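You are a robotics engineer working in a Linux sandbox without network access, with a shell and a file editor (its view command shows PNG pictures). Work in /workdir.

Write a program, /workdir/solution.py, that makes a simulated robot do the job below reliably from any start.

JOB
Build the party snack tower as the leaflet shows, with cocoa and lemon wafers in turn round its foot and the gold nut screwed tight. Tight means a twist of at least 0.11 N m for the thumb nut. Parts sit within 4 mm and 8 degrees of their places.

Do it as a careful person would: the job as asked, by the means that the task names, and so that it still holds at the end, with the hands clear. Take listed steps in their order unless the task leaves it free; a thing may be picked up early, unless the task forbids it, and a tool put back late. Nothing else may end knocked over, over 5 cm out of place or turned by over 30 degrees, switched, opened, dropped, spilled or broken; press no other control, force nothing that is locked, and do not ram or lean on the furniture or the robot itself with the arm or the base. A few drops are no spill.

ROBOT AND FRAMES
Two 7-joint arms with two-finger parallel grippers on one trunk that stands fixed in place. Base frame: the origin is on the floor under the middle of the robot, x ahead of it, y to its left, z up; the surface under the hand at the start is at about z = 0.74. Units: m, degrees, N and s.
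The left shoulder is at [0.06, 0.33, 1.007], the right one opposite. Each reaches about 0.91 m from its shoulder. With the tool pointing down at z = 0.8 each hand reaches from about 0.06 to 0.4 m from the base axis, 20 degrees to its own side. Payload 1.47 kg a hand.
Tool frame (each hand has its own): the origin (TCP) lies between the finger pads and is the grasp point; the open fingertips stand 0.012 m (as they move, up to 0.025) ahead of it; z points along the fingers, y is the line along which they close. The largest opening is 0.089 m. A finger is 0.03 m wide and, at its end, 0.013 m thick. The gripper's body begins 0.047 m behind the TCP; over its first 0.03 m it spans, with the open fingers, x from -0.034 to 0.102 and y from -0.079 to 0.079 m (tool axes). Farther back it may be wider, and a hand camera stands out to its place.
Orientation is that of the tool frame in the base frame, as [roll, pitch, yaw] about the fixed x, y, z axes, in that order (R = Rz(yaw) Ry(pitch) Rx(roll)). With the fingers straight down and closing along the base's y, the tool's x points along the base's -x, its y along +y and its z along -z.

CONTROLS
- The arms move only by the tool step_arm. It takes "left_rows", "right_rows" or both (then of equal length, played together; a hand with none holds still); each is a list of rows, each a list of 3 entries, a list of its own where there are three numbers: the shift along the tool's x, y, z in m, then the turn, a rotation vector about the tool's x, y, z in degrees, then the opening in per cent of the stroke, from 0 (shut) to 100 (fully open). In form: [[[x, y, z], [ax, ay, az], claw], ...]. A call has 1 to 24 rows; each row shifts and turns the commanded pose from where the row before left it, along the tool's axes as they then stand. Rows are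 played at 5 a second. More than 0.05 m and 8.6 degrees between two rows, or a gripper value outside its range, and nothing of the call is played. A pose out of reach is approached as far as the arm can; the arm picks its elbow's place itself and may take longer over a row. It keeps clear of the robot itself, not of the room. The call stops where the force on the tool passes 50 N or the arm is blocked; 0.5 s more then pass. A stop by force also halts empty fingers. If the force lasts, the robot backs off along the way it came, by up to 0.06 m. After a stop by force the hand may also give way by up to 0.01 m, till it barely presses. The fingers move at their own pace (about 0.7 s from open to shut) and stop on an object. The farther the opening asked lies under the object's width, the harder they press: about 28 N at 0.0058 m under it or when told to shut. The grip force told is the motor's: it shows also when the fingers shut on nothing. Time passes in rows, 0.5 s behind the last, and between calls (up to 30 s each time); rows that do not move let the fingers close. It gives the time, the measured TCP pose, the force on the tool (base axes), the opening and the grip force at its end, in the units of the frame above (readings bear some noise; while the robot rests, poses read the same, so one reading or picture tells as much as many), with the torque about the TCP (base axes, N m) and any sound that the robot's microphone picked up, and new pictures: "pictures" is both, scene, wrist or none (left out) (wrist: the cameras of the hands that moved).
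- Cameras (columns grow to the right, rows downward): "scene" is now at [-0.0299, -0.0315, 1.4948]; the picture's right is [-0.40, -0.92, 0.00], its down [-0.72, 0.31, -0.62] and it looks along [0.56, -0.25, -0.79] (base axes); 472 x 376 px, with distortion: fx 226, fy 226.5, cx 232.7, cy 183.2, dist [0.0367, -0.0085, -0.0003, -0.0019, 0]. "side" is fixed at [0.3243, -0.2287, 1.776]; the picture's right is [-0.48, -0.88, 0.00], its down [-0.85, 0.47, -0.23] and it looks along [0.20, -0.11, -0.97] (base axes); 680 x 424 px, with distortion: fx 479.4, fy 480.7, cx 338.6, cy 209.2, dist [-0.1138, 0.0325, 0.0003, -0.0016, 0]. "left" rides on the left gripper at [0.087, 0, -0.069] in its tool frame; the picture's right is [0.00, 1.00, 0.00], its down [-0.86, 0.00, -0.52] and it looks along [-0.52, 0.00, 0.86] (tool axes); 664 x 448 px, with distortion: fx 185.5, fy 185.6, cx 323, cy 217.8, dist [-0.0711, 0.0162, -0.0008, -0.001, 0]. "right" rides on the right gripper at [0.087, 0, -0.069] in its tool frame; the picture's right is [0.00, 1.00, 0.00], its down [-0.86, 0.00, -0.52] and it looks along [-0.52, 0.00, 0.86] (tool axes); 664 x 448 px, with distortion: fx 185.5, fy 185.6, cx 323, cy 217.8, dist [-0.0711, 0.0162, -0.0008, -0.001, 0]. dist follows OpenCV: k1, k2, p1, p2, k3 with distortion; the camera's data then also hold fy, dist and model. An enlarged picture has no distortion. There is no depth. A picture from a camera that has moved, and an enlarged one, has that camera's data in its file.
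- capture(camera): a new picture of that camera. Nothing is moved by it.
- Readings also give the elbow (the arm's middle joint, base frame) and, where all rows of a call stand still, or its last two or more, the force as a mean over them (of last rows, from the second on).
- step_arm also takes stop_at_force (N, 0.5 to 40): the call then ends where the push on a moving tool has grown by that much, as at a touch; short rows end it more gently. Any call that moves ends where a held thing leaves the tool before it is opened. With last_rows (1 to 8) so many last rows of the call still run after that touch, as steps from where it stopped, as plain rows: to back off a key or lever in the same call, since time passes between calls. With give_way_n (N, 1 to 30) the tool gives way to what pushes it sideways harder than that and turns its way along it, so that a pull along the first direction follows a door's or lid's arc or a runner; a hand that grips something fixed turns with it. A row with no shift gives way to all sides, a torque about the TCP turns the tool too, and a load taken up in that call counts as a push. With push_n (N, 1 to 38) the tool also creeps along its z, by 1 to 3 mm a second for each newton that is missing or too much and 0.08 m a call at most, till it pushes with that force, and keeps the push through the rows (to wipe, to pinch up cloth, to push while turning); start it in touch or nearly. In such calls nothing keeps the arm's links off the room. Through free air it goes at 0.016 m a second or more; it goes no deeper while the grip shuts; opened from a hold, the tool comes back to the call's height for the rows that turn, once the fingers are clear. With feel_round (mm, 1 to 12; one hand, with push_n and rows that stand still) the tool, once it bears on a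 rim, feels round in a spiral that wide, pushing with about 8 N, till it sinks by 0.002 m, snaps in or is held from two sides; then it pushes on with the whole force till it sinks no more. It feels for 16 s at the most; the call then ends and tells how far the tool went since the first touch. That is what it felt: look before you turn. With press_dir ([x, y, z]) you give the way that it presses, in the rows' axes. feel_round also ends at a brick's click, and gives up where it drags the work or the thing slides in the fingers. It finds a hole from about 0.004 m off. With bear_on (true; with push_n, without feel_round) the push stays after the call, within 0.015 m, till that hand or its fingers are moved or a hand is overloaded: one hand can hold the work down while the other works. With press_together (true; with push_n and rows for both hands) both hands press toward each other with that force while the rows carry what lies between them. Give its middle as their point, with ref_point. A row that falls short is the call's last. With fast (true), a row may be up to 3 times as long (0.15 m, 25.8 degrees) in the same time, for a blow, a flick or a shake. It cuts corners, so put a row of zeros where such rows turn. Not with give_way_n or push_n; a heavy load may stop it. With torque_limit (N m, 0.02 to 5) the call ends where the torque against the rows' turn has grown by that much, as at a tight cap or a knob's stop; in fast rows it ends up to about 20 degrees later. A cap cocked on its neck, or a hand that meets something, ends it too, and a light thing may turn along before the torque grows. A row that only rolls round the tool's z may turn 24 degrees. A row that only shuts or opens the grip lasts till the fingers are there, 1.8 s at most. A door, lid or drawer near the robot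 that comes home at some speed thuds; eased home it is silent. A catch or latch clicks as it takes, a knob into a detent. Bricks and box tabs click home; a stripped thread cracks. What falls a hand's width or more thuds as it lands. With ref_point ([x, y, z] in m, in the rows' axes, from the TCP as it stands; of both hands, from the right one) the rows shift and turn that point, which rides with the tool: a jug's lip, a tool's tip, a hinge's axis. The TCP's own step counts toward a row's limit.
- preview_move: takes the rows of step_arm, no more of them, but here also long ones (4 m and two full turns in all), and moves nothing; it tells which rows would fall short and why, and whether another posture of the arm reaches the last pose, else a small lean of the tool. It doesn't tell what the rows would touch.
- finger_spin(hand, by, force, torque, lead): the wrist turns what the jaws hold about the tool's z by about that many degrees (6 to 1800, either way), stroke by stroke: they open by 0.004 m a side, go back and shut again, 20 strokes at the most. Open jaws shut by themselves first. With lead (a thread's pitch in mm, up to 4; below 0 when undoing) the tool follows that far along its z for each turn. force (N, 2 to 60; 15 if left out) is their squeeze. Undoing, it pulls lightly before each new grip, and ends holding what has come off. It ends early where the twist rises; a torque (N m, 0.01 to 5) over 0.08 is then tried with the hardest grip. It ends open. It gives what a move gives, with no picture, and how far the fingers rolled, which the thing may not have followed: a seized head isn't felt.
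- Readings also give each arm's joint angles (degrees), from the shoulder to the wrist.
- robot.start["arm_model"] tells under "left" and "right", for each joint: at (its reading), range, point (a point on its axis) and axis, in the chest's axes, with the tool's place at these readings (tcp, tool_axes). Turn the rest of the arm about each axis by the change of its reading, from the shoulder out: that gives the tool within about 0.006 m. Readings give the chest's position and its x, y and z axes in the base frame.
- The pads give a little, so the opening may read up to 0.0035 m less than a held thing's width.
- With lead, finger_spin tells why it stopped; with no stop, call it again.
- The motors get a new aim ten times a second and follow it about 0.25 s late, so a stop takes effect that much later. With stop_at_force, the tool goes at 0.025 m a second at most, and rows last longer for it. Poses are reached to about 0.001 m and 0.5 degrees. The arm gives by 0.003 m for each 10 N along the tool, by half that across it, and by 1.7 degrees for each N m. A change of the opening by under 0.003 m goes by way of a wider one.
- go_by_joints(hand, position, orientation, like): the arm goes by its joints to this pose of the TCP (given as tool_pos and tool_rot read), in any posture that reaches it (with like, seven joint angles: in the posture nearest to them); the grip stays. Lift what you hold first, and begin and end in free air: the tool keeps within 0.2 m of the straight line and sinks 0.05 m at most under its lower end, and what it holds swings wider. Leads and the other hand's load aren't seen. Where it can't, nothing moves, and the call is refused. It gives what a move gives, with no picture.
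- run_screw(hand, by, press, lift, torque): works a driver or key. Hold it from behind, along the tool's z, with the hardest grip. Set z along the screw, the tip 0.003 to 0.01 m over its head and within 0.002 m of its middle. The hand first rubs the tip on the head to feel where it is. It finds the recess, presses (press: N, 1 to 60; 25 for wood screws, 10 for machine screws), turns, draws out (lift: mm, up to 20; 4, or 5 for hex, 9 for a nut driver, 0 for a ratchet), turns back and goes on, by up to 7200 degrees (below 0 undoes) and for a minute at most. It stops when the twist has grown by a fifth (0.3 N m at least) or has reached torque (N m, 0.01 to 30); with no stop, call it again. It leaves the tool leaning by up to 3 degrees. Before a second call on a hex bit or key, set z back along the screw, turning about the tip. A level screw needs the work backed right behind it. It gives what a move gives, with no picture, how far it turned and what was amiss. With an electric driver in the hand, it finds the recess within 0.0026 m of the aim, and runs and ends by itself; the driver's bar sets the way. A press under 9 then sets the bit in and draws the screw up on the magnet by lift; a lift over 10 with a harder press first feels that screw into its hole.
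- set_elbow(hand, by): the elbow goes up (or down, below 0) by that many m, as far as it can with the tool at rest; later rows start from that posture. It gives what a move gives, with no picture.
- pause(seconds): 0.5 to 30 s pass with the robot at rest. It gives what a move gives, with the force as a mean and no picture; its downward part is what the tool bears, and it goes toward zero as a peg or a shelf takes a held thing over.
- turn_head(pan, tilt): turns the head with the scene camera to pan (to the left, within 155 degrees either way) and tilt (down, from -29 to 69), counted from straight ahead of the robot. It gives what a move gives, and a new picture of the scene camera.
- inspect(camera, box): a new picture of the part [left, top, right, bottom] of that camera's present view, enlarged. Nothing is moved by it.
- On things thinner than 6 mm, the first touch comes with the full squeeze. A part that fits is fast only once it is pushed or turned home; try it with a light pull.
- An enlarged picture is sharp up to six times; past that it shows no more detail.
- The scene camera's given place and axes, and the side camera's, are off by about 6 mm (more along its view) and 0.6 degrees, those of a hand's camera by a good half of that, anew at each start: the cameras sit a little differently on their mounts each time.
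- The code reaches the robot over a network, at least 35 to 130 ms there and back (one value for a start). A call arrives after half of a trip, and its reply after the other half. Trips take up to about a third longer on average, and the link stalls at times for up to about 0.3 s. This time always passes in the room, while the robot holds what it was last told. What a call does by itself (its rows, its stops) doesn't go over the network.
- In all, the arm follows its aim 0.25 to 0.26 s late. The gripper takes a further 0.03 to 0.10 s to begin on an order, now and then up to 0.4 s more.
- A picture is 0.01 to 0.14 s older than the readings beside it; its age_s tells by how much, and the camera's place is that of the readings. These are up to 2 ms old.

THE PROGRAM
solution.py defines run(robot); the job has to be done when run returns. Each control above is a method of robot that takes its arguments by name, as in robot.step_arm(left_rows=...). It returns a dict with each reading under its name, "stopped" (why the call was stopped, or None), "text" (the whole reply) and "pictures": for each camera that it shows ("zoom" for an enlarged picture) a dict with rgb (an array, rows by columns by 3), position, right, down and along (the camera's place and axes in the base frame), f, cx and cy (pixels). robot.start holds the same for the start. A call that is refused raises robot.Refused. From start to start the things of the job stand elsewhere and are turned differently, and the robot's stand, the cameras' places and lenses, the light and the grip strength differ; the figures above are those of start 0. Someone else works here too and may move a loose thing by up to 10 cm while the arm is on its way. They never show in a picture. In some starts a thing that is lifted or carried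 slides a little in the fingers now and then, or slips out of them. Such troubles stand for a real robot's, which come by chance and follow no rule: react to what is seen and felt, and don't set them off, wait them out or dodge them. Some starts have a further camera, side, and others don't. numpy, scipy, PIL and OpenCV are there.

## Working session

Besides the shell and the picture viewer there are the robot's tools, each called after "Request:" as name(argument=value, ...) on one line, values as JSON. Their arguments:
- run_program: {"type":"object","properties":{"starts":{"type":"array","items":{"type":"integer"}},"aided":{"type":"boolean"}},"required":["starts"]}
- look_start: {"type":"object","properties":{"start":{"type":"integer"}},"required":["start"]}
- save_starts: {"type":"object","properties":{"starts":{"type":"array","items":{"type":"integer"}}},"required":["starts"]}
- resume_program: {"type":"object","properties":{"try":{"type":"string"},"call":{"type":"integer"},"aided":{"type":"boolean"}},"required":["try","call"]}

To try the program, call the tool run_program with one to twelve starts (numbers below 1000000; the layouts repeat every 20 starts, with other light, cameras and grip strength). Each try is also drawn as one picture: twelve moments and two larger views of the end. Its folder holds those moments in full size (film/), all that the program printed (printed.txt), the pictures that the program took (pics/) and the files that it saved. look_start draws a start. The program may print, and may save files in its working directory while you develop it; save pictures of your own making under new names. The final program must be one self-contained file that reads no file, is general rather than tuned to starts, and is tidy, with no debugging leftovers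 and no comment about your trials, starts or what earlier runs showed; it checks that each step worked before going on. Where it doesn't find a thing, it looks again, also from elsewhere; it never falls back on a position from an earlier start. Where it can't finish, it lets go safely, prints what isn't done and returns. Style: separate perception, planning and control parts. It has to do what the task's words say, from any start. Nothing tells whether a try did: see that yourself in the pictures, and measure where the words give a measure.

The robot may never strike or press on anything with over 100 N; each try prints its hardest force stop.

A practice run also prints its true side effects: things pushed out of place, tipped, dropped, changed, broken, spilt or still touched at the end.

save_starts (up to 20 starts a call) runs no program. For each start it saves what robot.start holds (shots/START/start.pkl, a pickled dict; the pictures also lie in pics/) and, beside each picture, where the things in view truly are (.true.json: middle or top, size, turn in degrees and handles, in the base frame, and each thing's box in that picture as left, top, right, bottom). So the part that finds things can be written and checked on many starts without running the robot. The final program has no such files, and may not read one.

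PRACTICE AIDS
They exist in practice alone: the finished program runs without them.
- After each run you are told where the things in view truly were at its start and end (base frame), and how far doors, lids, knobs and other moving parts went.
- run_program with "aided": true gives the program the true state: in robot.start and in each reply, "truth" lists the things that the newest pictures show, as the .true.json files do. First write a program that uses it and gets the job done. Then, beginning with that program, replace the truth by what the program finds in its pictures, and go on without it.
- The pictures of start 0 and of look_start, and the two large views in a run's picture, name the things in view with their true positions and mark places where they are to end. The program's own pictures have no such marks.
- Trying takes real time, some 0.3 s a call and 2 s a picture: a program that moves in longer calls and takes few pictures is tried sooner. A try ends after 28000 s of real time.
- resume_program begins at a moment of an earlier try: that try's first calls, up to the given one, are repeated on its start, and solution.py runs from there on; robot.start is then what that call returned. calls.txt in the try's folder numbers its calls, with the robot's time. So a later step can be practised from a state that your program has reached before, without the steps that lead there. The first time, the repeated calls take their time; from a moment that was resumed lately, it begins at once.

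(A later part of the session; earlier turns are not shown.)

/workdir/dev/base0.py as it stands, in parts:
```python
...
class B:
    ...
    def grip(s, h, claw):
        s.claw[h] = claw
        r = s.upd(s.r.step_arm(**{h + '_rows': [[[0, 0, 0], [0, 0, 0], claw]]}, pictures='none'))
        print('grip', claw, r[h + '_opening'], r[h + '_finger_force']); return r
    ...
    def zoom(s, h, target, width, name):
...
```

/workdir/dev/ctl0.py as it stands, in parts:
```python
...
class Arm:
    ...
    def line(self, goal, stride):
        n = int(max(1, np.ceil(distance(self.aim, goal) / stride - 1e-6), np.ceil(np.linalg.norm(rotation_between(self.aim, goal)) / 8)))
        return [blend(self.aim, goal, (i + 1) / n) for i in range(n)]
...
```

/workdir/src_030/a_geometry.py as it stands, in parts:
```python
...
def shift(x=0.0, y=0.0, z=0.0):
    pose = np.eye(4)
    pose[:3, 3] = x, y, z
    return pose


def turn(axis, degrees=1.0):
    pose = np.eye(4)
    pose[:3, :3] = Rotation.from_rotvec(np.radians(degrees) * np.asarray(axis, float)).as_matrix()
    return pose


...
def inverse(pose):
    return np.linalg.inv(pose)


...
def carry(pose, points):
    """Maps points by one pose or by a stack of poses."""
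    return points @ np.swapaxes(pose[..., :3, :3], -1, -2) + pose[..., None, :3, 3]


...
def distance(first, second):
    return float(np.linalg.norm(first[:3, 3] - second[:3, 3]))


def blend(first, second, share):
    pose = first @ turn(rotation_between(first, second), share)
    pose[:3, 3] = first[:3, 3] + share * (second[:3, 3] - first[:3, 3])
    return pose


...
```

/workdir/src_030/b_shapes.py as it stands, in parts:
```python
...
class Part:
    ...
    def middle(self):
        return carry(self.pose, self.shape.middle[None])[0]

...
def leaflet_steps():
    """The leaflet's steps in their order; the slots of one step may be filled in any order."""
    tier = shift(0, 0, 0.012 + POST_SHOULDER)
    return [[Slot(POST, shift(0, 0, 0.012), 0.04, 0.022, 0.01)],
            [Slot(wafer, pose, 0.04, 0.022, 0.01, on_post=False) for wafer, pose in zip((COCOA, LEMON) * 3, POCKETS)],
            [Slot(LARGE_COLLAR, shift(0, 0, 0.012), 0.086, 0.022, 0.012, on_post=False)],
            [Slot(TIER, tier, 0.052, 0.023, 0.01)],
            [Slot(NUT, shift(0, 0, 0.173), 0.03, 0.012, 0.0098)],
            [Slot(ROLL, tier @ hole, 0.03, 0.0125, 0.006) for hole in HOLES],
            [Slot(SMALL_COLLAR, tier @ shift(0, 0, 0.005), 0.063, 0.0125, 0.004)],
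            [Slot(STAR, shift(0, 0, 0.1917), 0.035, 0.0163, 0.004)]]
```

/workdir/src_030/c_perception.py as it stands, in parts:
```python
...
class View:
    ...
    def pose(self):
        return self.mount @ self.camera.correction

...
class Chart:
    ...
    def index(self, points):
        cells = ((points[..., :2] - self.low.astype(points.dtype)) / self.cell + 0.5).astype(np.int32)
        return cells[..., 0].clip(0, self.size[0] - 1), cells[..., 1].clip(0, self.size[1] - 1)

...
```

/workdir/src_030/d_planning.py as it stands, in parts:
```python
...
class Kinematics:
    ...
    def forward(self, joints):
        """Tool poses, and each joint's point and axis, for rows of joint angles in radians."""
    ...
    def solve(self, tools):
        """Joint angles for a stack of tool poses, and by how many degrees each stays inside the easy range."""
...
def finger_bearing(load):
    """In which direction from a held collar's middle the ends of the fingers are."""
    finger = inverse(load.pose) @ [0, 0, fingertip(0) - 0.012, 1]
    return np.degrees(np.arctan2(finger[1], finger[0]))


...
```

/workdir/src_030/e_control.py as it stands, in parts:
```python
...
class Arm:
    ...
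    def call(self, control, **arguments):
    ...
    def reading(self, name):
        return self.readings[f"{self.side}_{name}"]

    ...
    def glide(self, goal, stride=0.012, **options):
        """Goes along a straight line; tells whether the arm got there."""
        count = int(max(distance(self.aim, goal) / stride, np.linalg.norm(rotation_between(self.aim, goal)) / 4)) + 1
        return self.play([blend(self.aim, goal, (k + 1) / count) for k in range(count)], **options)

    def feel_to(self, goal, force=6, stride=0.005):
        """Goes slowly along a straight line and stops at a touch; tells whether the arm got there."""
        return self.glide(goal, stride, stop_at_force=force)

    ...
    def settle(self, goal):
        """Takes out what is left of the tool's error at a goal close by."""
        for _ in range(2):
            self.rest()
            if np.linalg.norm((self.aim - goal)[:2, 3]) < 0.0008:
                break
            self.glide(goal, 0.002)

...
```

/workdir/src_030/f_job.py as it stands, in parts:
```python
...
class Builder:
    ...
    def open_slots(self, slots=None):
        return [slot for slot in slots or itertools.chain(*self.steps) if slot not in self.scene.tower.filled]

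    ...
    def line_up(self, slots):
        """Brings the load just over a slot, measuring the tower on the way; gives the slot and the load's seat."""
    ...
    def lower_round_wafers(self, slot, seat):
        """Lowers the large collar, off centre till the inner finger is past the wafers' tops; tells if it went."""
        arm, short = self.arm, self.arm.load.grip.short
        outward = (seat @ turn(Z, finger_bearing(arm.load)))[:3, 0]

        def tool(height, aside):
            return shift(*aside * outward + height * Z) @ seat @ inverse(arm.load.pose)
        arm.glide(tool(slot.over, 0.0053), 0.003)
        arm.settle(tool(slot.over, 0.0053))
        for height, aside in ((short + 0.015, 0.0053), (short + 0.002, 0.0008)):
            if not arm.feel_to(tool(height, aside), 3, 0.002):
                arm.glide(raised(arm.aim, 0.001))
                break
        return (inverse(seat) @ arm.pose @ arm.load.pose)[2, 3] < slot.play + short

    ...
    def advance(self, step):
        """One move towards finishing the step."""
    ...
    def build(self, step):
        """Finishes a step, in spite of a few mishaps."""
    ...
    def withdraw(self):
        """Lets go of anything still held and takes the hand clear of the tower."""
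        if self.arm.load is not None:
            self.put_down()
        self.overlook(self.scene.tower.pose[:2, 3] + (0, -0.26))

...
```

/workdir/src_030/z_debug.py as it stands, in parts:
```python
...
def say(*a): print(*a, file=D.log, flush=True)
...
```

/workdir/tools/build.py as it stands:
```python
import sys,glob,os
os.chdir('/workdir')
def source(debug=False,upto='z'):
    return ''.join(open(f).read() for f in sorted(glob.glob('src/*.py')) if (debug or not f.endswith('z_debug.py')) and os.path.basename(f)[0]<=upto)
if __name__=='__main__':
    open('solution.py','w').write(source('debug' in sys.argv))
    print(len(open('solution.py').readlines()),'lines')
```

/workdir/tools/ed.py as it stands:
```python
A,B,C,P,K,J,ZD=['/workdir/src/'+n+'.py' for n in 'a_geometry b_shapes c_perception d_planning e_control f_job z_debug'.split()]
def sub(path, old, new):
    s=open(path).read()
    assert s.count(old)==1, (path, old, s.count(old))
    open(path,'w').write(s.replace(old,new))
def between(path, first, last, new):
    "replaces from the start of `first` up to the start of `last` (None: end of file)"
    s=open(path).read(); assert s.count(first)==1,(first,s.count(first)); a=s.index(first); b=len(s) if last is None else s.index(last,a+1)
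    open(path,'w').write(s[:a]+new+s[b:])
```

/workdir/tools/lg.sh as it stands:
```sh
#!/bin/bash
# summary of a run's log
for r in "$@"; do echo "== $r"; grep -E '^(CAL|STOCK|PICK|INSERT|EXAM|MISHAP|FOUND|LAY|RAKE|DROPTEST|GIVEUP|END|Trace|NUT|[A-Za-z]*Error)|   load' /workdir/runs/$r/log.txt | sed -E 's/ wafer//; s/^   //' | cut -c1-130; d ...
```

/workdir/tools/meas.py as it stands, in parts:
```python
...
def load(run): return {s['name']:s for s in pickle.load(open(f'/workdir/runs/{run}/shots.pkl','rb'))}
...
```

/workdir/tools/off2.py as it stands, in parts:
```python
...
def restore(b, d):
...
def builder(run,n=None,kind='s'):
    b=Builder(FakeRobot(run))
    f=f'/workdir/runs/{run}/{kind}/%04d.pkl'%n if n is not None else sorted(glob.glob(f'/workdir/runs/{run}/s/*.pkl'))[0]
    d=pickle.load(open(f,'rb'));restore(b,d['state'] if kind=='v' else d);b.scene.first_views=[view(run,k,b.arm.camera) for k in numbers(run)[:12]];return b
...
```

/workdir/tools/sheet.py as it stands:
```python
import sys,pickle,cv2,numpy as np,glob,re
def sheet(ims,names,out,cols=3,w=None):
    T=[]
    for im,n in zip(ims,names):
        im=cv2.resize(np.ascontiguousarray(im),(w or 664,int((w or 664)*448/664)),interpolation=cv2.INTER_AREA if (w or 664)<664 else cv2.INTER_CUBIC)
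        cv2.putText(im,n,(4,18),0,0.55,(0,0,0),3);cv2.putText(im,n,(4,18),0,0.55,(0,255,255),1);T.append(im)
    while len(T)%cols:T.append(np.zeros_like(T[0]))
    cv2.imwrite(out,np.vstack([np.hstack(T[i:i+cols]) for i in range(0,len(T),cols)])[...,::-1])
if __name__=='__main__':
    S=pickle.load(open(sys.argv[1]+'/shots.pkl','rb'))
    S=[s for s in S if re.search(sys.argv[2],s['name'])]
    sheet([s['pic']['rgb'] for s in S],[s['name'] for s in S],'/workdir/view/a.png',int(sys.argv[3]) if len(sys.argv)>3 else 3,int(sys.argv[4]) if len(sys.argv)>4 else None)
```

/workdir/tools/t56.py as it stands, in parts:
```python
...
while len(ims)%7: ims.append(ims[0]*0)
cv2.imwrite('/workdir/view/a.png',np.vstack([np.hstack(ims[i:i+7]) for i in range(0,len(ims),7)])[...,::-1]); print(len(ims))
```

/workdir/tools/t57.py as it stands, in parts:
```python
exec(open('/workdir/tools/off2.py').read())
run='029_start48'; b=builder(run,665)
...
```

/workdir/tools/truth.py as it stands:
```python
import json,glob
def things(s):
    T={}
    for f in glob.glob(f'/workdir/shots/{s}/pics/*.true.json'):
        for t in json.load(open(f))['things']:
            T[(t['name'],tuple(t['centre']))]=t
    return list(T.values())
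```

```bash
cd /workdir; ls runs/030_start71/pics/*zoom*.png | sed 's/.*\///' | awk '{printf "%s ",$1}' | cut -c1-1400; echo; for r in 61 66; do sed -n 215,300p runs/030_start$r/calls.txt | awk '{printf "%s:%.1f:%s ",$1,$2-p,substr($4,1,4); p=$2}'; echo; done; grep -h -B4 "INSERT large" runs/029_*/log.txt | grep step | cut -c1-200
```

```text
005_zoom.png 009_zoom.png 012_zoom.png 016_zoom.png 020_zoom.png 023_zoom.png 027_zoom.png 030_zoom.png 034_zoom.png 037_zoom.png 041_zoom.png 044_zoom.png 048_zoom.png 052_zoom.png 056_zoom.png 062_zoom.png 072_zoom.png 076_zoom.png 088_zoom.png 095_zoom.png 105_zoom.png 112_zoom.png 121_zoom.png 128_zoom.png 138_zoom.png 144_zoom.png 156_zoom.png 163_zoom.png 172_zoom.png 178_zoom.png 190_zoom.png 196_zoom.png 205_zoom.png 212_zoom.png 220_zoom.png 225_zoom.png 233_zoom.png 240_zoom.png 249_zoom.png 253_zoom.png 263_zoom.png 268_zoom.png 277_zoom.png 281_zoom.png 291_zoom.png 296_zoom.png 306_zoom.png 311_zoom.png 321_zoom.png 329_zoom.png 332_zoom.png 337_zoom.png 345_zoom.png 350_zoom.png 362_zoom.png 366_zoom.png 377_zoom.png 381_zoom.png 390_zoom.png 394_zoom.png 402_zoom.png 411_zoom.png 419_zoom.png 423_zoom.png 459_zoom.png 463_zoom.png 471_zoom.png 475_zoom.png 483_zoom.png 488_zoom.png 496_zoom.png 500_zoom.png 510_zoom.png 515_zoom.png 523_zoom.png 529_zoom.png 539_zoom.png 543_zoom.png 550_zoom.png 554_zoom.png 562_zoom.png 567_zoom.png 574_zoom.png 578_zoom.png 588_zoom.png 594_zoom.png 603_zoom.png 607_zoom.png 615_zoom.png 620_zoom.png 628_zoom.png 633_zoom.png 643_zoom.png 648_zoom.png 656_zoom.png 660_zoom.png 669_zoom.png 673_zoom.png 676_zoom.png 679_zoom.png 682_zoom.png 

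215:380.9:go_b 216:1.1:paus 217:0.1:insp 218:4.0:go_b 219:1.2:step 220:1.1:paus 221:0.1:insp 222:0.9:step 223:2.6:step 224:1.0:step 225:2.9:step 226:1.3:go_b 227:1.1:paus 228:0.0:insp 229:2.6:go_b 230:5.4:step 231:2.0:step 232:1.1:paus 233:0.1:insp 234:1.6:step 235:1.1:step 236:1.1:paus 237:2.8:step 238:1.0:step 239:2.5:step 240:1.0:paus 241:0.1:insp 242:3.4:step 243:2.0:go_b 244:1.2:step 245:1.1:paus 246:0.0:insp 247:1.3:step 248:4.1:step 249:3.2:step 250:2.1:go_b 251:1.4:step 252:1.1:paus 253:0.0:insp 254:2.5:go_b 255:1.1:paus 256:0.1:insp 257:5.5:go_b 258:1.4:step 259:1.0:paus 260:0.1:insp 261:1.0:step 262:4.4:step 263:1.2:step 264:4.1:step 265:2.3:go_b 266:1.8:step 267:1.1:paus 268:0.1:insp 269:3.4:go_b 270:5.0:step 271:1.1:paus 272:0.1:insp 273:4.1:step 274:1.1:paus 275:3.2:step 276:2.8:step 277:1.3:step 278:3.4:step 279:1.1:paus 280:0.1:insp 281:5.2:go_b 282:1.2:step 283:1.1:paus 284:0.1:insp 285:1.1:step 286:4.2:step 287:1.8:step 288:1.0:step 289:1.0:step 290:1.9:step 291:1.7:go_b 292:2.6:step 293:1.1:paus 294:0.0:insp 295:3.8:go_b 296:1.8:step 297:1.1:paus 298:0.1:insp 299:4.5:step 300:1.8:step 
215:406.1:step 216:1.4:step 217:2.5:go_b 218:2.8:step 219:1.1:paus 220:0.2:insp 221:2.4:step 222:1.1:go_b 223:5.5:step 224:1.8:step 225:1.2:paus 226:0.1:insp 227:2.0:step 228:1.3:step 229:1.1:paus 230:3.0:step 231:1.0:step 232:2.5:step 233:1.1:paus 234:0.1:insp 235:1.9:go_b 236:1.3:step 237:1.1:paus 238:0.1:insp 239:1.0:step 240:4.5:step 241:1.0:step 242:4.2:step 243:2.5:go_b 244:2.4:step 245:1.1:paus 246:0.2:insp 247:4.1:step 248:1.2:go_b 249:3.0:step 250:1.1:paus 251:0.1:insp 252:2.9:step 253:1.1:paus 254:0.9:step 255:1.1:paus 256:3.3:step 257:0.8:step 258:2.3:step 259:1.9:go_b 260:3.6:step 261:1.1:paus 262:0.1:insp 263:4.2:step 264:1.1:go_b 265:2.8:step 266:1.1:paus 267:0.2:insp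 268:3.4:step 269:1.1:paus 270:3.3:step 271:2.0:step 272:1.4:step 273:3.4:step 274:1.2:paus 275:0.1:insp 276:5.1:go_b 277:1.6:step 278:1.2:paus 279:0.1:insp 280:3.2:go_b 281:1.1:paus 282:0.1:insp 283:3.1:go_b 284:1.1:paus 285:0.2:insp 286:5.1:go_b 287:1.1:paus 288:0.1:insp 289:1.9:go_b 290:1.1:paus 291:0.1:insp 292:6.6:go_b 293:1.2:step 294:1.2:paus 295:0.1:insp 296:2.3:step 297:4.2:step 298:2.0:step 299:1.0:step 300:1.2:step 
  #337 t790 step_2 z0.8801 e[-0.2 -0.8 -0.0] r[-0.1 -0.0 -0.1] F[0.0, 0.1, -0.2] Tz0.00 w0.0036 
  #339 t794 step_13 z0.8551 e[0.3 0.4 -0.0] r[0.1 -0.1 0.2] F[0.7, -1.0, 0.1] Tz0.03 w0.0036 
  #340 t796 step_7 z0.8428 e[0.2 0.6 0.7] r[0.1 -0.1 0.2] F[-0.1, -0.8, -0.1] Tz0.02 w0.0036 
  #349 t627 step_2 z0.8821 e[-0.4 -0.2 0.0] r[0.0 -0.1 -0.1] F[0.2, 0.0, -0.8] Tz-0.01 w0.0039 
  #351 t631 step_13 z0.8573 e[0.1 -0.3 0.2] r[-0.0 -0.1 -0.2] F[-0.5, 0.2, -0.1] Tz-0.02 w0.0039 
  #352 t633 step_7 z0.8451 e[0.4 -0.3 1.0] r[0.0 0.0 -0.1] F[0.1, -0.2, 0.2] Tz-0.01 w0.0039 
  #337 t662 step_2 z0.8820 e[0.3 -0.0 -0.3] r[0.3 -0.1 0.0] F[0.5, 0.4, -0.3] Tz-0.02 w0.0030 
  #339 t667 step_13 z0.8568 e[0.3 -1.3 -0.5] r[0.0 0.2 0.1] F[0.1, -0.5, -0.5] Tz-0.01 w0.0030 
  #340 t669 step_7 z0.8439 e[1.5 -1.0 -0.4] r[0.0 0.2 0.1] F[0.0, 0.1, -0.3] Tz-0.01 w0.0030 
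  #252 t459 step_1 z0.8799 e[0.0 -0.2 0.4] r[-0.1 0.2 -0.2] F[0.1, -0.5, -0.9] Tz0.03 w0.0037 
  #254 t464 step_13 z0.8534 e[-0.6 -0.2 -1.1] r[0.1 0.1 0.3] F[-0.5, 0.0, -0.6] Tz0.02 w0.0037 
  #255 t466 step_7 z0.8422 e[-0.2 0.4 0.7] r[0.1 0.2 0.3] F[0.2, -1.0, 0.3] Tz0.02 w0.0037 
  #303 t590 step_2 z0.8778 e[0.1 -0.5 -0.9] r[-0.3 0.0 0.0] F[0.2, 0.1, -1.0] Tz-0.03 w0.0038 
  #305 t594 step_13 z0.8533 e[-1.1 -0.2 -0.4] r[0.1 -0.1 -0.2] F[1.0, -0.8, -0.1] Tz-0.03 w0.0038 
  #306 t596 step_7 z0.8407 e[-0.3 -0.4 -0.0] r[0.1 0.0 -0.2] F[0.5, -1.1, 0.5] Tz0.00 w0.0038 
  #302 t571 step_1 z0.8792 e[0.4 -0.1 -0.7] r[-0.3 0.0 -0.2] F[-0.3, 0.8, 0.4] Tz0.01 w0.0036 
  #304 t575 step_13 z0.8551 e[-0.8 0.5 0.2] r[0.4 -0.1 0.2] F[0.9, 0.3, 0.9] Tz-0.02 w0.0036 
  #305 t577 step_7 z0.8425 e[-1.0 0.5 0.6] r[0.3 -0.1 0.1] F[0.4, 0.1, 0.2] Tz0.04 w0.0036 
```

```bash
cd /workdir; cat > tools/zp.py <<'EOF'
import sys,glob,cv2,numpy as np
# zp.py RUN:CALL ... : zoom pictures of non-debug runs by call number
ims=[]
for a in sys.argv[1:]:
    r,c=a.split(':'); calls=[int(l.split()[0]) for l in open(f'/workdir/runs/{r}/calls.txt') if 'inspect' in l]
    f=sorted(glob.glob(f'/workdir/runs/{r}/pics/*zoom.png'))[calls.index(int(c))]
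    im=cv2.imread(f); cv2.putText(im,a,(5,20),0,0.6,(0,255,0),2); ims.append(cv2.resize(im,(664,448)))
while len(ims)%3: ims.append(ims[0]*0)
cv2.imwrite('/workdir/view/a.png',np.vstack([np.hstack(ims[i:i+3]) for i in range(0,len(ims),3)]))
EOF
python3 tools/zp.py 030_start71:253 030_start71:258 030_start71:272 030_start66:251 030_start66:267 030_start61:246 030_start61:253 030_start61:256 030_start61:260
```

```text
(no output)
```

View /workdir/view/a.png

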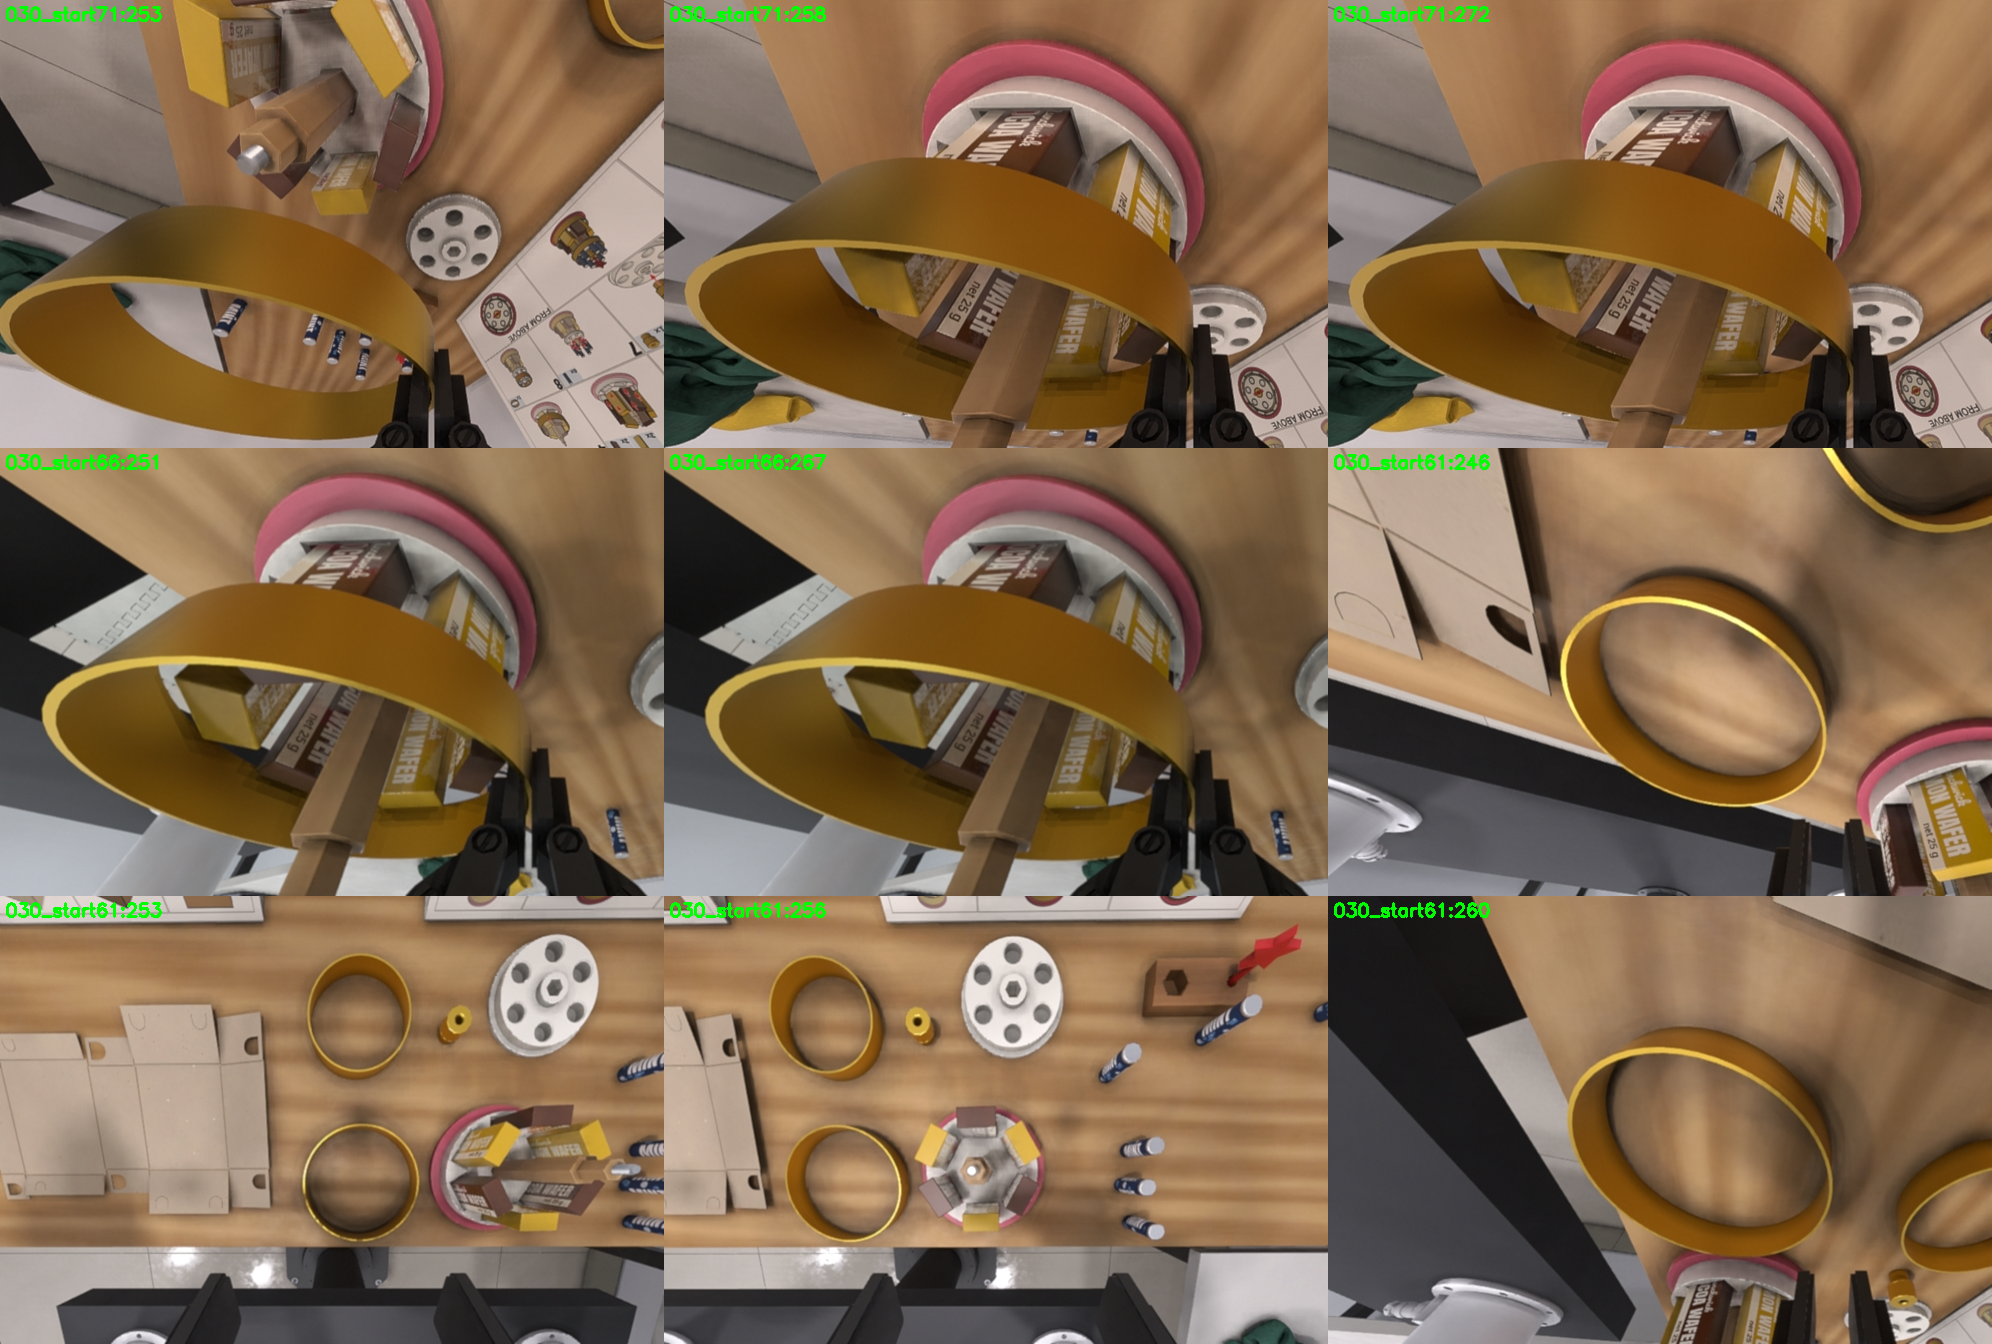

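```bash
cd /workdir; grep -H -B7 "INSERT large collar False" runs/02[6-9]_*/log.txt | grep -vE "pause" | sed 's/runs.//; s/.log.txt//' | cut -c1-330
```

```text
026_start36-   load 83 moved [0.2 0.4 0.2] [-0.0 -0.1 -0.0]
026_start36-   tower 56 (340.2 -163.1 739.3 y26.8 t0.0) moved [0.1 0.2 0.6] lean [0.0 0.1 -0.1]
026_start36-SEAT (340.2 -163.1 751.3 y84.7 t0.0) tool (405.0 -125.9 800.1 y114.1 t161.0)
026_start36-  #299 t567 step_2 z0.8792 e[0.7 0.3 -0.9] r[-0.2 0.1 -0.1] F[-0.9, -0.1, -0.8] Tz0.03 w0.0033 
026_start36-  #301 t572 step_13 z0.8590 e[0.4 -0.1 3.9] r[0.2 -0.1 0.2] F[-0.9, -0.3, -0.7] Tz-0.01 w0.0033 STOP 
026_start36-  #302 t573 step_1 z0.8599 e[-0.2 -0.2 -0.1] r[0.0 0.0 0.0] F[0.5, -0.9, -0.9] Tz0.01 w0.0033 
026_start36:INSERT large collar False calls 4 [2.7 -4.5 60.0]
--
028_start44-   load 90 moved [0.1 -0.1 -0.5] [-0.5 -0.0 -0.1]
028_start44-   tower 58 (395.0 -194.9 738.6 y29.8 t0.0) moved [0.6 0.0 0.0] lean [0.0 0.2 0.1]
028_start44-SEAT (395.0 -194.9 750.6 y122.5 t0.0) tool (460.6 -161.8 800.7 y122.1 t160.9)
028_start44-  #279 t557 step_2 z0.8803 e[-0.2 -0.3 -0.4] r[0.0 0.0 -0.2] F[-1.1, 0.1, 0.1] Tz0.01 w0.0032 
028_start44-  #281 t562 step_13 z0.8603 e[0.2 -0.5 4.6] r[-0.1 0.0 -0.1] F[1.0, -0.9, -0.4] Tz-0.02 w0.0032 STOP 
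028_start44-  #282 t562 step_1 z0.8611 e[-0.3 -0.2 -0.2] r[0.0 0.0 -0.1] F[0.3, 0.0, -0.1] Tz0.02 w0.0032 
028_start44:INSERT large collar False calls 4 [-1.0 -4.9 60.3]
--
028_start45-SEAT (395.5 -145.2 751.6 y-62.1 t0.0) tool (457.5 -104.0 800.9 y117.7 t160.5)
028_start45-  #246 t448 step_3 z0.8809 e[1.3 0.3 0.0] r[-0.0 -0.0 -0.1] F[0.4, 1.4, 0.9] Tz-0.02 w0.0032 
028_start45-  #248 t450 step_1 z0.8809 e[-0.4 -0.4 0.0] r[-0.0 -0.0 -0.1] F[-0.4, 0.3, -0.3] Tz0.00 w0.0032 
028_start45-  #250 t454 step_13 z0.8590 e[0.1 1.2 3.1] r[-0.0 -0.0 -0.1] F[0.1, 0.8, 0.8] Tz-0.01 w0.0032 STOP 
028_start45-  #251 t455 step_1 z0.8599 e[-0.3 -0.3 -0.1] r[0.0 0.0 0.0] F[-0.3, 0.7, -0.1] Tz0.01 w0.0032 
028_start45:INSERT large collar False calls 6 [-1.0 5.5 59.0]
```

```bash
cd /workdir; cat > dev/exp_collar.py <<'EOF'
for step in b.steps[:2]: b.build(step)
slots=b.steps[2]; arm=b.arm
for _ in range(6):
    if arm.load is not None: break
    try: b.advance(slots)
    except Mishap as m: b.unsure=True
slots[0].over=0.083
for aside in (0.009,0.008,0.007,0.0053,0.004,0.003,0.007,0.008):
    slot,seat=b.line_up(slots); short=arm.load.grip.short
    outward=(seat@turn(Z,finger_bearing(arm.load)))[:3,0]
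    tool=lambda h,a,outward=outward,seat=seat: shift(*a*outward+h*Z)@seat@inverse(arm.load.pose)
    arm.glide(tool(slot.over,aside),0.003); arm.settle(tool(slot.over,aside))
    ok=arm.feel_to(tool(short+0.015,aside),3,0.002); arm.call('pause',seconds=1.0)
    e=(arm.pose@arm.load.pose-seat)[:3,3]; F=np.array(arm.reading('wrist_force'))
    say('TEST',aside,ok,'actual %.1f h %.1f Fout %.1f Fz %.1f'%(1000*e@outward,1000*e[2],F@outward,F[2]))
    arm.glide(tool(slot.over,aside),0.003); arm.glide(tool(slot.over,0),0.003)
b.withdraw()
EOF
echo '{"exp": "exp_collar.py"}' > dev/cfg.json; python3 tools/build.py debug
```

```text
2059 lines
```

Request:
run_program(starts=[44,71,66])

```text
start 44: the program ran to its end; ended at 929 s after 464 calls; force stops 0; side effects: none; picture: runs/032_start44/film.png
truly, at the start (base frame, m): tower base middle [0.395, -0.195, 0.757], turned -90.0 degrees; six-sided post middle [0.59, -0.435, 0.831], turned -90.0 degrees; cocoa wafer middle [0.543, -0.463, 0.786], turned 48.0 degrees; lemon wafer middle [0.373, -0.528, 0.786], turned 152.0 degrees; cocoa wafer middle [0.401, -0.614, 0.786], turned 37.0 degrees; lemon wafer middle [0.362, -0.428, 0.786], turned -100.0 degrees; cocoa wafer middle [0.682, -0.522, 0.786], turned 21.0 degrees; lemon wafer middle [0.424, -0.392, 0.786], turned 161.0 degrees; upper tier middle [0.57, -0.295, 0.753], turned -87.0 degrees; mint roll middle [0.441, -0.547, 0.775], turned 86.0 degrees; mint roll middle [0.287, -0.189, 0.775], turned 92.0 degrees; mint roll middle [0.375, -0.342, 0.775], turned 147.0 degrees; mint roll middle [0.522, -0.586, 0.775], turned 76.0 degrees; mint roll middle [0.411, -0.455, 0.775], turned -82.0 degrees; mint roll middle [0.467, -0.337,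 0.775], turned 113.0 degrees; large gold collar middle [0.386, 0.024, 0.757], turned -92.0 degrees
truly, at the end (base frame, m): tower base middle [0.395, -0.195, 0.757], turned -90.0 degrees; six-sided post middle [0.395, -0.195, 0.838], turned 30.0 degrees; cocoa wafer middle [0.45, -0.195, 0.798], turned 90.0 degrees; lemon wafer middle [0.421, -0.242, 0.798], turned -149.0 degrees; cocoa wafer middle [0.369, -0.148, 0.798], turned -150.0 degrees; lemon wafer middle [0.341, -0.194, 0.798], turned -90.0 degrees; cocoa wafer middle [0.367, -0.242, 0.798], turned -30.0 degrees; lemon wafer middle [0.422, -0.148, 0.798], turned -30.0 degrees; upper tier middle [0.57, -0.295, 0.753], turned -87.0 degrees; mint roll middle [0.441, -0.547, 0.775], turned 86.0 degrees; mint roll middle [0.287, -0.189, 0.775], turned 92.0 degrees; mint roll middle [0.375, -0.342, 0.775], turned 147.0 degrees; mint roll middle [0.522, -0.586, 0.775], turned 76.0 degrees; mint roll middle [0.411, -0.455, 0.775], turned -82.0 degrees; mint roll middle [0.467, -0.337, 0.775], turned 113.0 degrees; large gold collar middle [0.406, -0.84, 0.757], turned 115.0 degrees
Mishap: the post has slipped out of the fingers.

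start 71: the program ran to its end; ended at 717 s after 382 calls; force stops 0; side effects: none; picture: runs/032_start71/film.png
truly, at the start (base frame, m): tower base middle [0.513, -0.157, 0.757], turned -90.0 degrees; six-sided post middle [0.69, -0.385, 0.831], turned -90.0 degrees; cocoa wafer middle [0.478, -0.487, 0.786], turned -69.0 degrees; lemon wafer middle [0.529, -0.28, 0.786], turned -4.0 degrees; cocoa wafer middle [0.593, -0.381, 0.786], turned 9.0 degrees; lemon wafer middle [0.494, -0.326, 0.786], turned 149.0 degrees; cocoa wafer middle [0.421, -0.344, 0.786], turned -136.0 degrees; lemon wafer middle [0.486, -0.39, 0.786], turned 172.0 degrees; upper tier middle [0.678, -0.25, 0.753], turned 90.0 degrees; mint roll middle [0.622, -0.448, 0.775], turned 133.0 degrees; mint roll middle [0.41, -0.529, 0.775], turned -73.0 degrees; mint roll middle [0.65, -0.587, 0.775], turned -100.0 degrees; mint roll middle [0.722, -0.508, 0.775], turned 148.0 degrees; mint roll middle [0.585, -0.54, 0.775], turned 21.0 degrees; mint roll middle [0.539, -0.49, 0.775], turned 149.0 degrees; large gold collar middle [0.466, 0.058, 0.757], turned -92.0 degrees
truly, at the end (base frame, m): tower base middle [0.513, -0.157, 0.757], turned -90.0 degrees; six-sided post middle [0.512, -0.158, 0.838], turned 30.0 degrees; cocoa wafer middle [0.484, -0.111, 0.798], turned -150.0 degrees; lemon wafer middle [0.459, -0.158, 0.798], turned 91.0 degrees; cocoa wafer middle [0.487, -0.204, 0.798], turned 150.0 degrees; lemon wafer middle [0.539, -0.204, 0.798], turned 30.0 degrees; cocoa wafer middle [0.567, -0.156, 0.798], turned 90.0 degrees; lemon wafer middle [0.539, -0.11, 0.798], turned 151.0 degrees; upper tier middle [0.678, -0.25, 0.753], turned 90.0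 degrees; mint roll middle [0.622, -0.448, 0.775], turned 133.0 degrees; mint roll middle [0.41, -0.529, 0.775], turned -73.0 degrees; mint roll middle [0.65, -0.587, 0.775], turned -100.0 degrees; mint roll middle [0.722, -0.508, 0.775], turned 148.0 degrees; mint roll middle [0.585, -0.54, 0.775], turned 21.0 degrees; mint roll middle [0.539, -0.49, 0.775], turned 149.0 degrees; large gold collar middle [0.507, -0.688, 0.757], turned 117.0 degrees

start 66: the program ran to its end; ended at 692 s after 389 calls; force stops 0; side effects: none; picture: runs/032_start66/film.png
truly, at the start (base frame, m): tower base middle [0.521, -0.245, 0.757], turned -86.0 degrees; six-sided post middle [0.74, -0.485, 0.831], turned -90.0 degrees; cocoa wafer middle [0.712, -0.621, 0.786], turned 175.0 degrees; lemon wafer middle [0.764, -0.251, 0.786], turned 176.0 degrees; cocoa wafer middle [0.457, -0.372, 0.786], turned -85.0 degrees; lemon wafer middle [0.526, -0.557, 0.786], turned 128.0 degrees; cocoa wafer middle [0.58, -0.455, 0.786], turned 143.0 degrees; lemon wafer middle [0.618, -0.543, 0.786], turned -50.0 degrees; upper tier middle [0.707, -0.389, 0.753], turned -91.0 degrees; mint roll middle [0.797, -0.565, 0.775], turned -74.0 degrees; mint roll middle [0.705, -0.558, 0.775], turned 171.0 degrees; mint roll middle [0.506, -0.382, 0.775], turned 34.0 degrees; mint roll middle [0.454, -0.468, 0.775], turned 139.0 degrees; mint roll middle [0.559, -0.629, 0.775], turned -161.0 degrees; mint roll middle [0.866, -0.596, 0.775], turned -94.0 degrees; large gold collar middle [0.541, -0.043, 0.757], turned -82.0 degrees
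truly, at the end (base frame, m): tower base middle [0.521, -0.245, 0.757], turned -86.0 degrees; six-sided post middle [0.521, -0.245, 0.838], turned -26.0 degrees; cocoa wafer middle [0.545, -0.196, 0.798], turned 154.0 degrees; lemon wafer middle [0.575, -0.241, 0.798], turned -86.0 degrees; cocoa wafer middle [0.467, -0.248, 0.798], turned -88.0 degrees; lemon wafer middle [0.491, -0.2, 0.798], turned -145.0 degrees; cocoa wafer middle [0.551, -0.29, 0.798], turned 34.0 degrees; lemon wafer middle [0.498, -0.294, 0.798], turned -26.0 degrees; upper tier middle [0.707, -0.389, 0.753], turned -91.0 degrees; mint roll middle [0.797, -0.565, 0.775], turned -74.0 degrees; mint roll middle [0.705, -0.558, 0.775], turned 171.0 degrees; mint roll middle [0.506, -0.382, 0.775], turned 34.0 degrees; mint roll middle [0.454, -0.468, 0.775], turned 139.0 degrees; mint roll middle [0.559, -0.629, 0.775], turned -161.0 degrees; mint roll middle [0.866, -0.596, 0.775], turned -94.0 degrees; large gold collar middle [0.557, -0.808, 0.757], turned -81.0 degrees
```

```bash
cd /workdir; cp dev/solution_030.py solution.py; grep -h TEST runs/032_*/log.txt; grep -h -E "LAY|MISHAP" runs/032_*/log.txt; bash tools/lg.sh 032_start44 | head -30
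```

```text
TEST 0.009 True actual 8.4 h 61.3 Fout -0.3 Fz 0.0
TEST 0.008 True actual 6.5 h 60.7 Fout 0.3 Fz -1.2
TEST 0.007 True actual 6.4 h 59.9 Fout 0.2 Fz -1.0
TEST 0.0053 False actual 4.0 h 64.8 Fout 0.4 Fz 1.0
TEST 0.004 False actual 3.0 h 67.5 Fout 1.2 Fz 1.6
TEST 0.003 True actual 3.4 h 60.6 Fout 0.1 Fz -0.2
TEST 0.007 True actual 6.7 h 60.9 Fout -0.3 Fz 0.2
TEST 0.008 True actual 7.5 h 60.6 Fout 0.1 Fz -0.9
TEST 0.009 True actual 8.7 h 61.0 Fout -0.1 Fz -0.9
TEST 0.008 True actual 7.3 h 60.7 Fout -0.4 Fz -0.6
TEST 0.007 True actual 8.4 h 60.8 Fout 0.1 Fz -0.1
TEST 0.0053 True actual 4.7 h 60.4 Fout -0.2 Fz -0.1
TEST 0.004 False actual 4.7 h 65.6 Fout -0.2 Fz -0.8
TEST 0.003 False actual 3.0 h 68.3 Fout 0.4 Fz 0.5
TEST 0.007 True actual 8.0 h 60.6 Fout 0.4 Fz -0.6
TEST 0.008 True actual 8.1 h 60.6 Fout 0.6 Fz -0.3
TEST 0.009 True actual 8.5 h 61.5 Fout -0.3 Fz 0.2
TEST 0.008 True actual 8.0 h 61.8 Fout -0.1 Fz 0.5
TEST 0.007 True actual 7.5 h 60.3 Fout 0.0 Fz -1.1
TEST 0.0053 False actual 4.4 h 65.7 Fout -0.4 Fz -0.1
TEST 0.004 False actual 5.5 h 63.8 Fout -0.5 Fz -0.5
TEST 0.003 False actual 3.9 h 66.0 Fout 0.0 Fz 0.2
TEST 0.007 True actual 6.5 h 60.9 Fout -0.4 Fz -0.4
TEST 0.008 True actual 8.7 h 60.9 Fout 0.9 Fz 0.2
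MISHAP #55 the post has slipped out of the fingers
LAY (332.2 -847.0 751.1 y90.0 t90.0) 1s
LAY (328.4 -814.0 758.7 y0.0 t90.0) 2s
LAY (350.0 -784.0 739.1 y0.0 t0.0) 1s
LAY (407.0 -838.0 739.1 y-150.0 t0.0) 0s
LAY (557.0 -808.0 739.3 y0.0 t0.0) 0s
LAY (506.0 -688.0 739.0 y-150.0 t0.0) 0s
== 032_start44
CAL 8 [-3.1 -0.3 -7.6] [ 0.21  0.12 -0.14] (394.8 -195.0 739.6 y30.0 t0.0)
STOCK missing [] 24s
CAL 11 [-3.2 -1.2 -7.3] [ 0.1   0.14 -0.13] (394.9 -195.0 739.1 y30.0 t0.0)
PICK post (589.7 -435.1 744.1 y-30.4 t0.0) tool (589.7 -435.1 877.7 y-150.4 t180.0) w 0.024 True
MISHAP #55 the post has slipped out of the fingers
FOUND cocoa (467.1 -553.4 758.7 y45.8 t90.0)71 2
FOUND post (572.8 -421.5 776.2 y-59.3 t101.3)78 2
STOCK missing [] 119s
FOUND cocoa (467.1 -553.9 758.7 y46.2 t90.0)71 8
FOUND post (572.6 -421.1 777.0 y-59.3 t100.8)68 8
STOCK missing [] 132s
PICK post (572.6 -421.1 777.0 y-59.3 t100.8) tool (544.3 -436.7 785.8 y-148.0 t167.1) w 0.0277 False
LAY (332.2 -847.0 751.1 y90.0 t90.0) 1s
load 48 moved [-0.0 -0.2 0.4] [0.1 0.0 0.0]
PICK post (332.2 -847.0 751.1 y90.0 t90.0) tool (414.7 -847.0 770.1 y-0.0 t150.0) w 0.0277 True
load 58 moved [0.1 0.4 -0.1] [0.2 -0.0 0.2]
load 65 moved [0.1 0.0 -0.1] [-0.0 -0.0 -0.1]
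INSERT post True calls 4 [0.5 -0.2 0.7]
EXAM post True [0.0 0.1 -0.6] tilt 0.2
PICK lemon (373.0 -527.6 739.6 y152.1 t0.0) tool (367.6 -537.9 833.2 y-117.9 t165.0) w 0.04 True
load 70 moved [0.7 0.4 2.8] [0.2 0.0 -0.2]
load 75 moved [0.0 -0.0 0.1] [0.1 -0.0 -0.1]
INSERT lemon True calls 6 [-0.1 -0.1 0.9]
EXAM lemon True [-0.4 -0.6 1.3] tilt 0.1
PICK cocoa (400.9 -613.2 739.6 y37.5 t0.0) tool (408.0 -622.4 833.2 y-52.5 t165.0) w 0.04 True
load 64 moved [2.5 0.5 9.1] [-0.0 -0.0 0.1]
load 71 moved [0.1 -0.1 0.3] [0.1 0.0 0.1]
INSERT cocoa True calls 13 [-1.2 2.1 0.0]
EXAM cocoa True [-0.8 0.3 0.8] tilt 0.4
```

```bash
cd /workdir; cat > /tmp/e.py <<'EOF'
from ed import *
sub(J,"""        arm.glide(tool(slot.over, 0.0053), 0.003)
        arm.settle(tool(slot.over, 0.0053))
        for height, aside in ((short + 0.015, 0.0053), (short + 0.002, 0.0008)):""","""        arm.glide(tool(slot.over, 0.008), 0.003)
        arm.settle(tool(slot.over, 0.008))
        for height, aside in ((short + 0.015, 0.008), (short + 0.002, 0.0015)):""")
sub(B,"shift(0, 0, 0.012), 0.086, 0.022","shift(0, 0, 0.012), 0.083, 0.022")
EOF
cd tools; PYTHONPATH=. python3 /tmp/e.py; cd ..; python3 - <<'EOF'
import glob,re
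for f in sorted(glob.glob('runs/0[23]*/log.txt')):
    L=open(f).read().split('\n')
    for i,l in enumerate(L):
        if 'slipped out' in l and l.startswith('MISHAP'):
            j=i
            while j>0 and not L[j].startswith('STATE'): j-=1
            seg=L[j:i]
            if any('DROPTEST' in s for s in seg): continue
            print(f[5:17],l[7:].replace('has slipped out of the fingers',''),'|',' '.join(s.split()[2]+':'+s.split()[3] for s in seg if s.startswith('  #')))
EOF
```

```text
024_start24/ #520 the post  | step_5:z0.8164
026_start30/ #244 the large collar  | step_16:z0.9150
028_start42/ #160 the lemon wafer  | step_7:z0.9136 go_by:z1.0494
028_start42/ #198 the cocoa wafer  | step_13:z0.9032
028_start43/ #250 the large collar  | step_3:z0.8145 go_by:z1.1542 step_24:z1.0352 step_6:z1.0059 pause:z1.0060 step_5:z1.0566 go_by:z0.9359
028_start44/ #237 the large collar  | step_5:z0.8388 go_by:z1.1531
029_start52/ #445 the nut  | step_5:z0.8276
029_start53/ #249 the cocoa wafer  | step_7:z0.9112 go_by:z0.8964 step_6:z0.8709 pause:z0.8708
032_start44/ #55 the post  | step_13:z0.9722
```

```bash
cd /workdir; export OMP_NUM_THREADS=1; cat > tools/t58.py <<'EOF'
exec(open('/workdir/tools/off2.py').read())
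# how near carried loads come to the table's front edge, and how high they are carried
def simulate(b,slots):
    arm=b.arm; K=arm.kinematics; trail=[]
    def put(pose): 
        arm.aim=pose; arm.readings['right_joint angles']=np.degrees(K.solve(pose[None])[0][0])
    def glide(goal,*a,**k):
        n=int(distance(arm.aim,goal)/0.012)+1; trail.extend((blend(arm.aim,goal,s),0.2) for s in np.linspace(0,1,n)); put(goal); return True
    def swing(goal):
        j0=np.radians(arm.readings['right_joint angles']); j1=K.solve(goal[None])[0][0]
        trail.extend((p,0.15) for p in K.forward(np.linspace(j0,j1,20))[0]); put(goal)
    arm.glide=glide; arm.feel_to=glide; arm.swing=swing
    def look(points): trail.append((arm.aim,3.0))
    b.look_with_load=look; b.scene.follow_tower=lambda v:True
    b.line_up(slots)
    return np.array([carry(p@arm.load.pose,arm.load.shape.middle[None])[0] for p,_ in trail]),np.array([t for _,t in trail])
tot=collections.Counter()
for run in sys.argv[1:]:
    b=builder(run); line=[]
    edge=b.scene.chart.low[0]+b.scene.chart.cell*np.flatnonzero(b.scene.bare.sum(1)>15).min()
    for f in sorted(glob.glob(f'/workdir/runs/{run}/s/*.pkl')):
        d=pickle.load(open(f,'rb'))
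        if not d['load']: continue
        restore(b,d); step=next((s for s in b.steps if b.open_slots(s)),None)
        if step is None: continue
        try: pts,ts=simulate(b,b.open_slots(step))
        except Mishap: continue
        m=pts[:,0]-edge; tot['all']+=ts.sum(); tot['beyond']+=ts[m<0].sum(); tot['<3cm']+=ts[m<0.03].sum(); tot['<6cm']+=ts[m<0.06].sum()
        line.append('%s:%d/%d'%(b.arm.load.shape.name[:3],100*m.min(),100*(pts[:,2].max()-b.scene.table)))
    print(run,'tower %.0f cm'%(100*(b.scene.tower.pose[0,3]-edge)),' '.join(line),flush=True)
print({k:round(v/tot['all'],3) for k,v in tot.items()})
EOF
(python3 tools/t58.py 028_start39 028_start42 028_start43 > /tmp/a1.txt 2>&1 &); python3 tools/t58.py 028_start44 028_start45 028_start47; sleep 10; cat /tmp/a1.txt
```

```text
028_start44 tower 13 cm pos:13/24 lem:11/28 coc:10/28 coc:6/28 lem:0/26 lem:16/26 coc:18/26 lar:12/38 lar:13/28 lar:13/28 upp:13/30 nut:13/28 min:7/27 min:11/31 min:1/29 min:9/31 min:9/33 min:2/29 sma:13/37 sta:13/34
028_start45 tower 13 cm pos:13/21 lem:12/28 coc:10/28 coc:6/26 coc:14/28 lem:0/26 lem:16/28 lar:11/38 lar:13/28 upp:13/30 nut:11/24 min:11/35 min:11/33 min:15/28 min:7/33 min:7/47 min:4/29 sma:13/34 sta:13/34
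028_start47 tower 13 cm pos:13/21 coc:10/28 lem:12/31 lem:0/28 coc:6/27 lem:16/26 coc:7/28 lar:13/28 upp:13/30 nut:13/24 min:7/27 min:7/28 min:11/31 min:11/33 min:1/29 min:10/36 sma:13/37 sta:13/34
{'all': np.float64(1.0), 'beyond': np.float64(0.0), '<3cm': np.float64(0.03), '<6cm': np.float64(0.044)}
028_start39 tower 11 cm pos:11/21 lem:6/28 lem:10/31 lem:10/28 coc:6/28 coc:6/34 coc:13/26 lar:11/31 upp:11/27 nut:11/25 min:3/27 min:6/28 min:5/33 min:7/33 min:8/29 min:1/29 sma:11/34 sta:11/31
028_start42 tower 13 cm pos:13/21 lem:10/28 coc:1/31 lem:6/28 lem:6/26 lem:18/26 coc:0/26 coc:16/26 coc:16/26 lar:9/25 upp:13/25 nut:5/24 min:1/27 min:9/31 min:11/33 min:9/33 min:7/47 min:7/29 sma:9/37 sta:13/29
028_start43 tower 11 cm pos:10/21 coc:10/28 coc:8/28 coc:0/28 lem:-1/26 lem:11/26 lem:15/26 lar:10/38 lar:8/25 upp:10/25 nut:4/24 min:0/27 min:9/28 min:6/29 min:6/29 min:1/29 min:12/29 sma:10/34 sta:10/32
{'all': np.float64(1.0), 'beyond': np.float64(0.012), '<3cm': np.float64(0.037), '<6cm': np.float64(0.083)}
```

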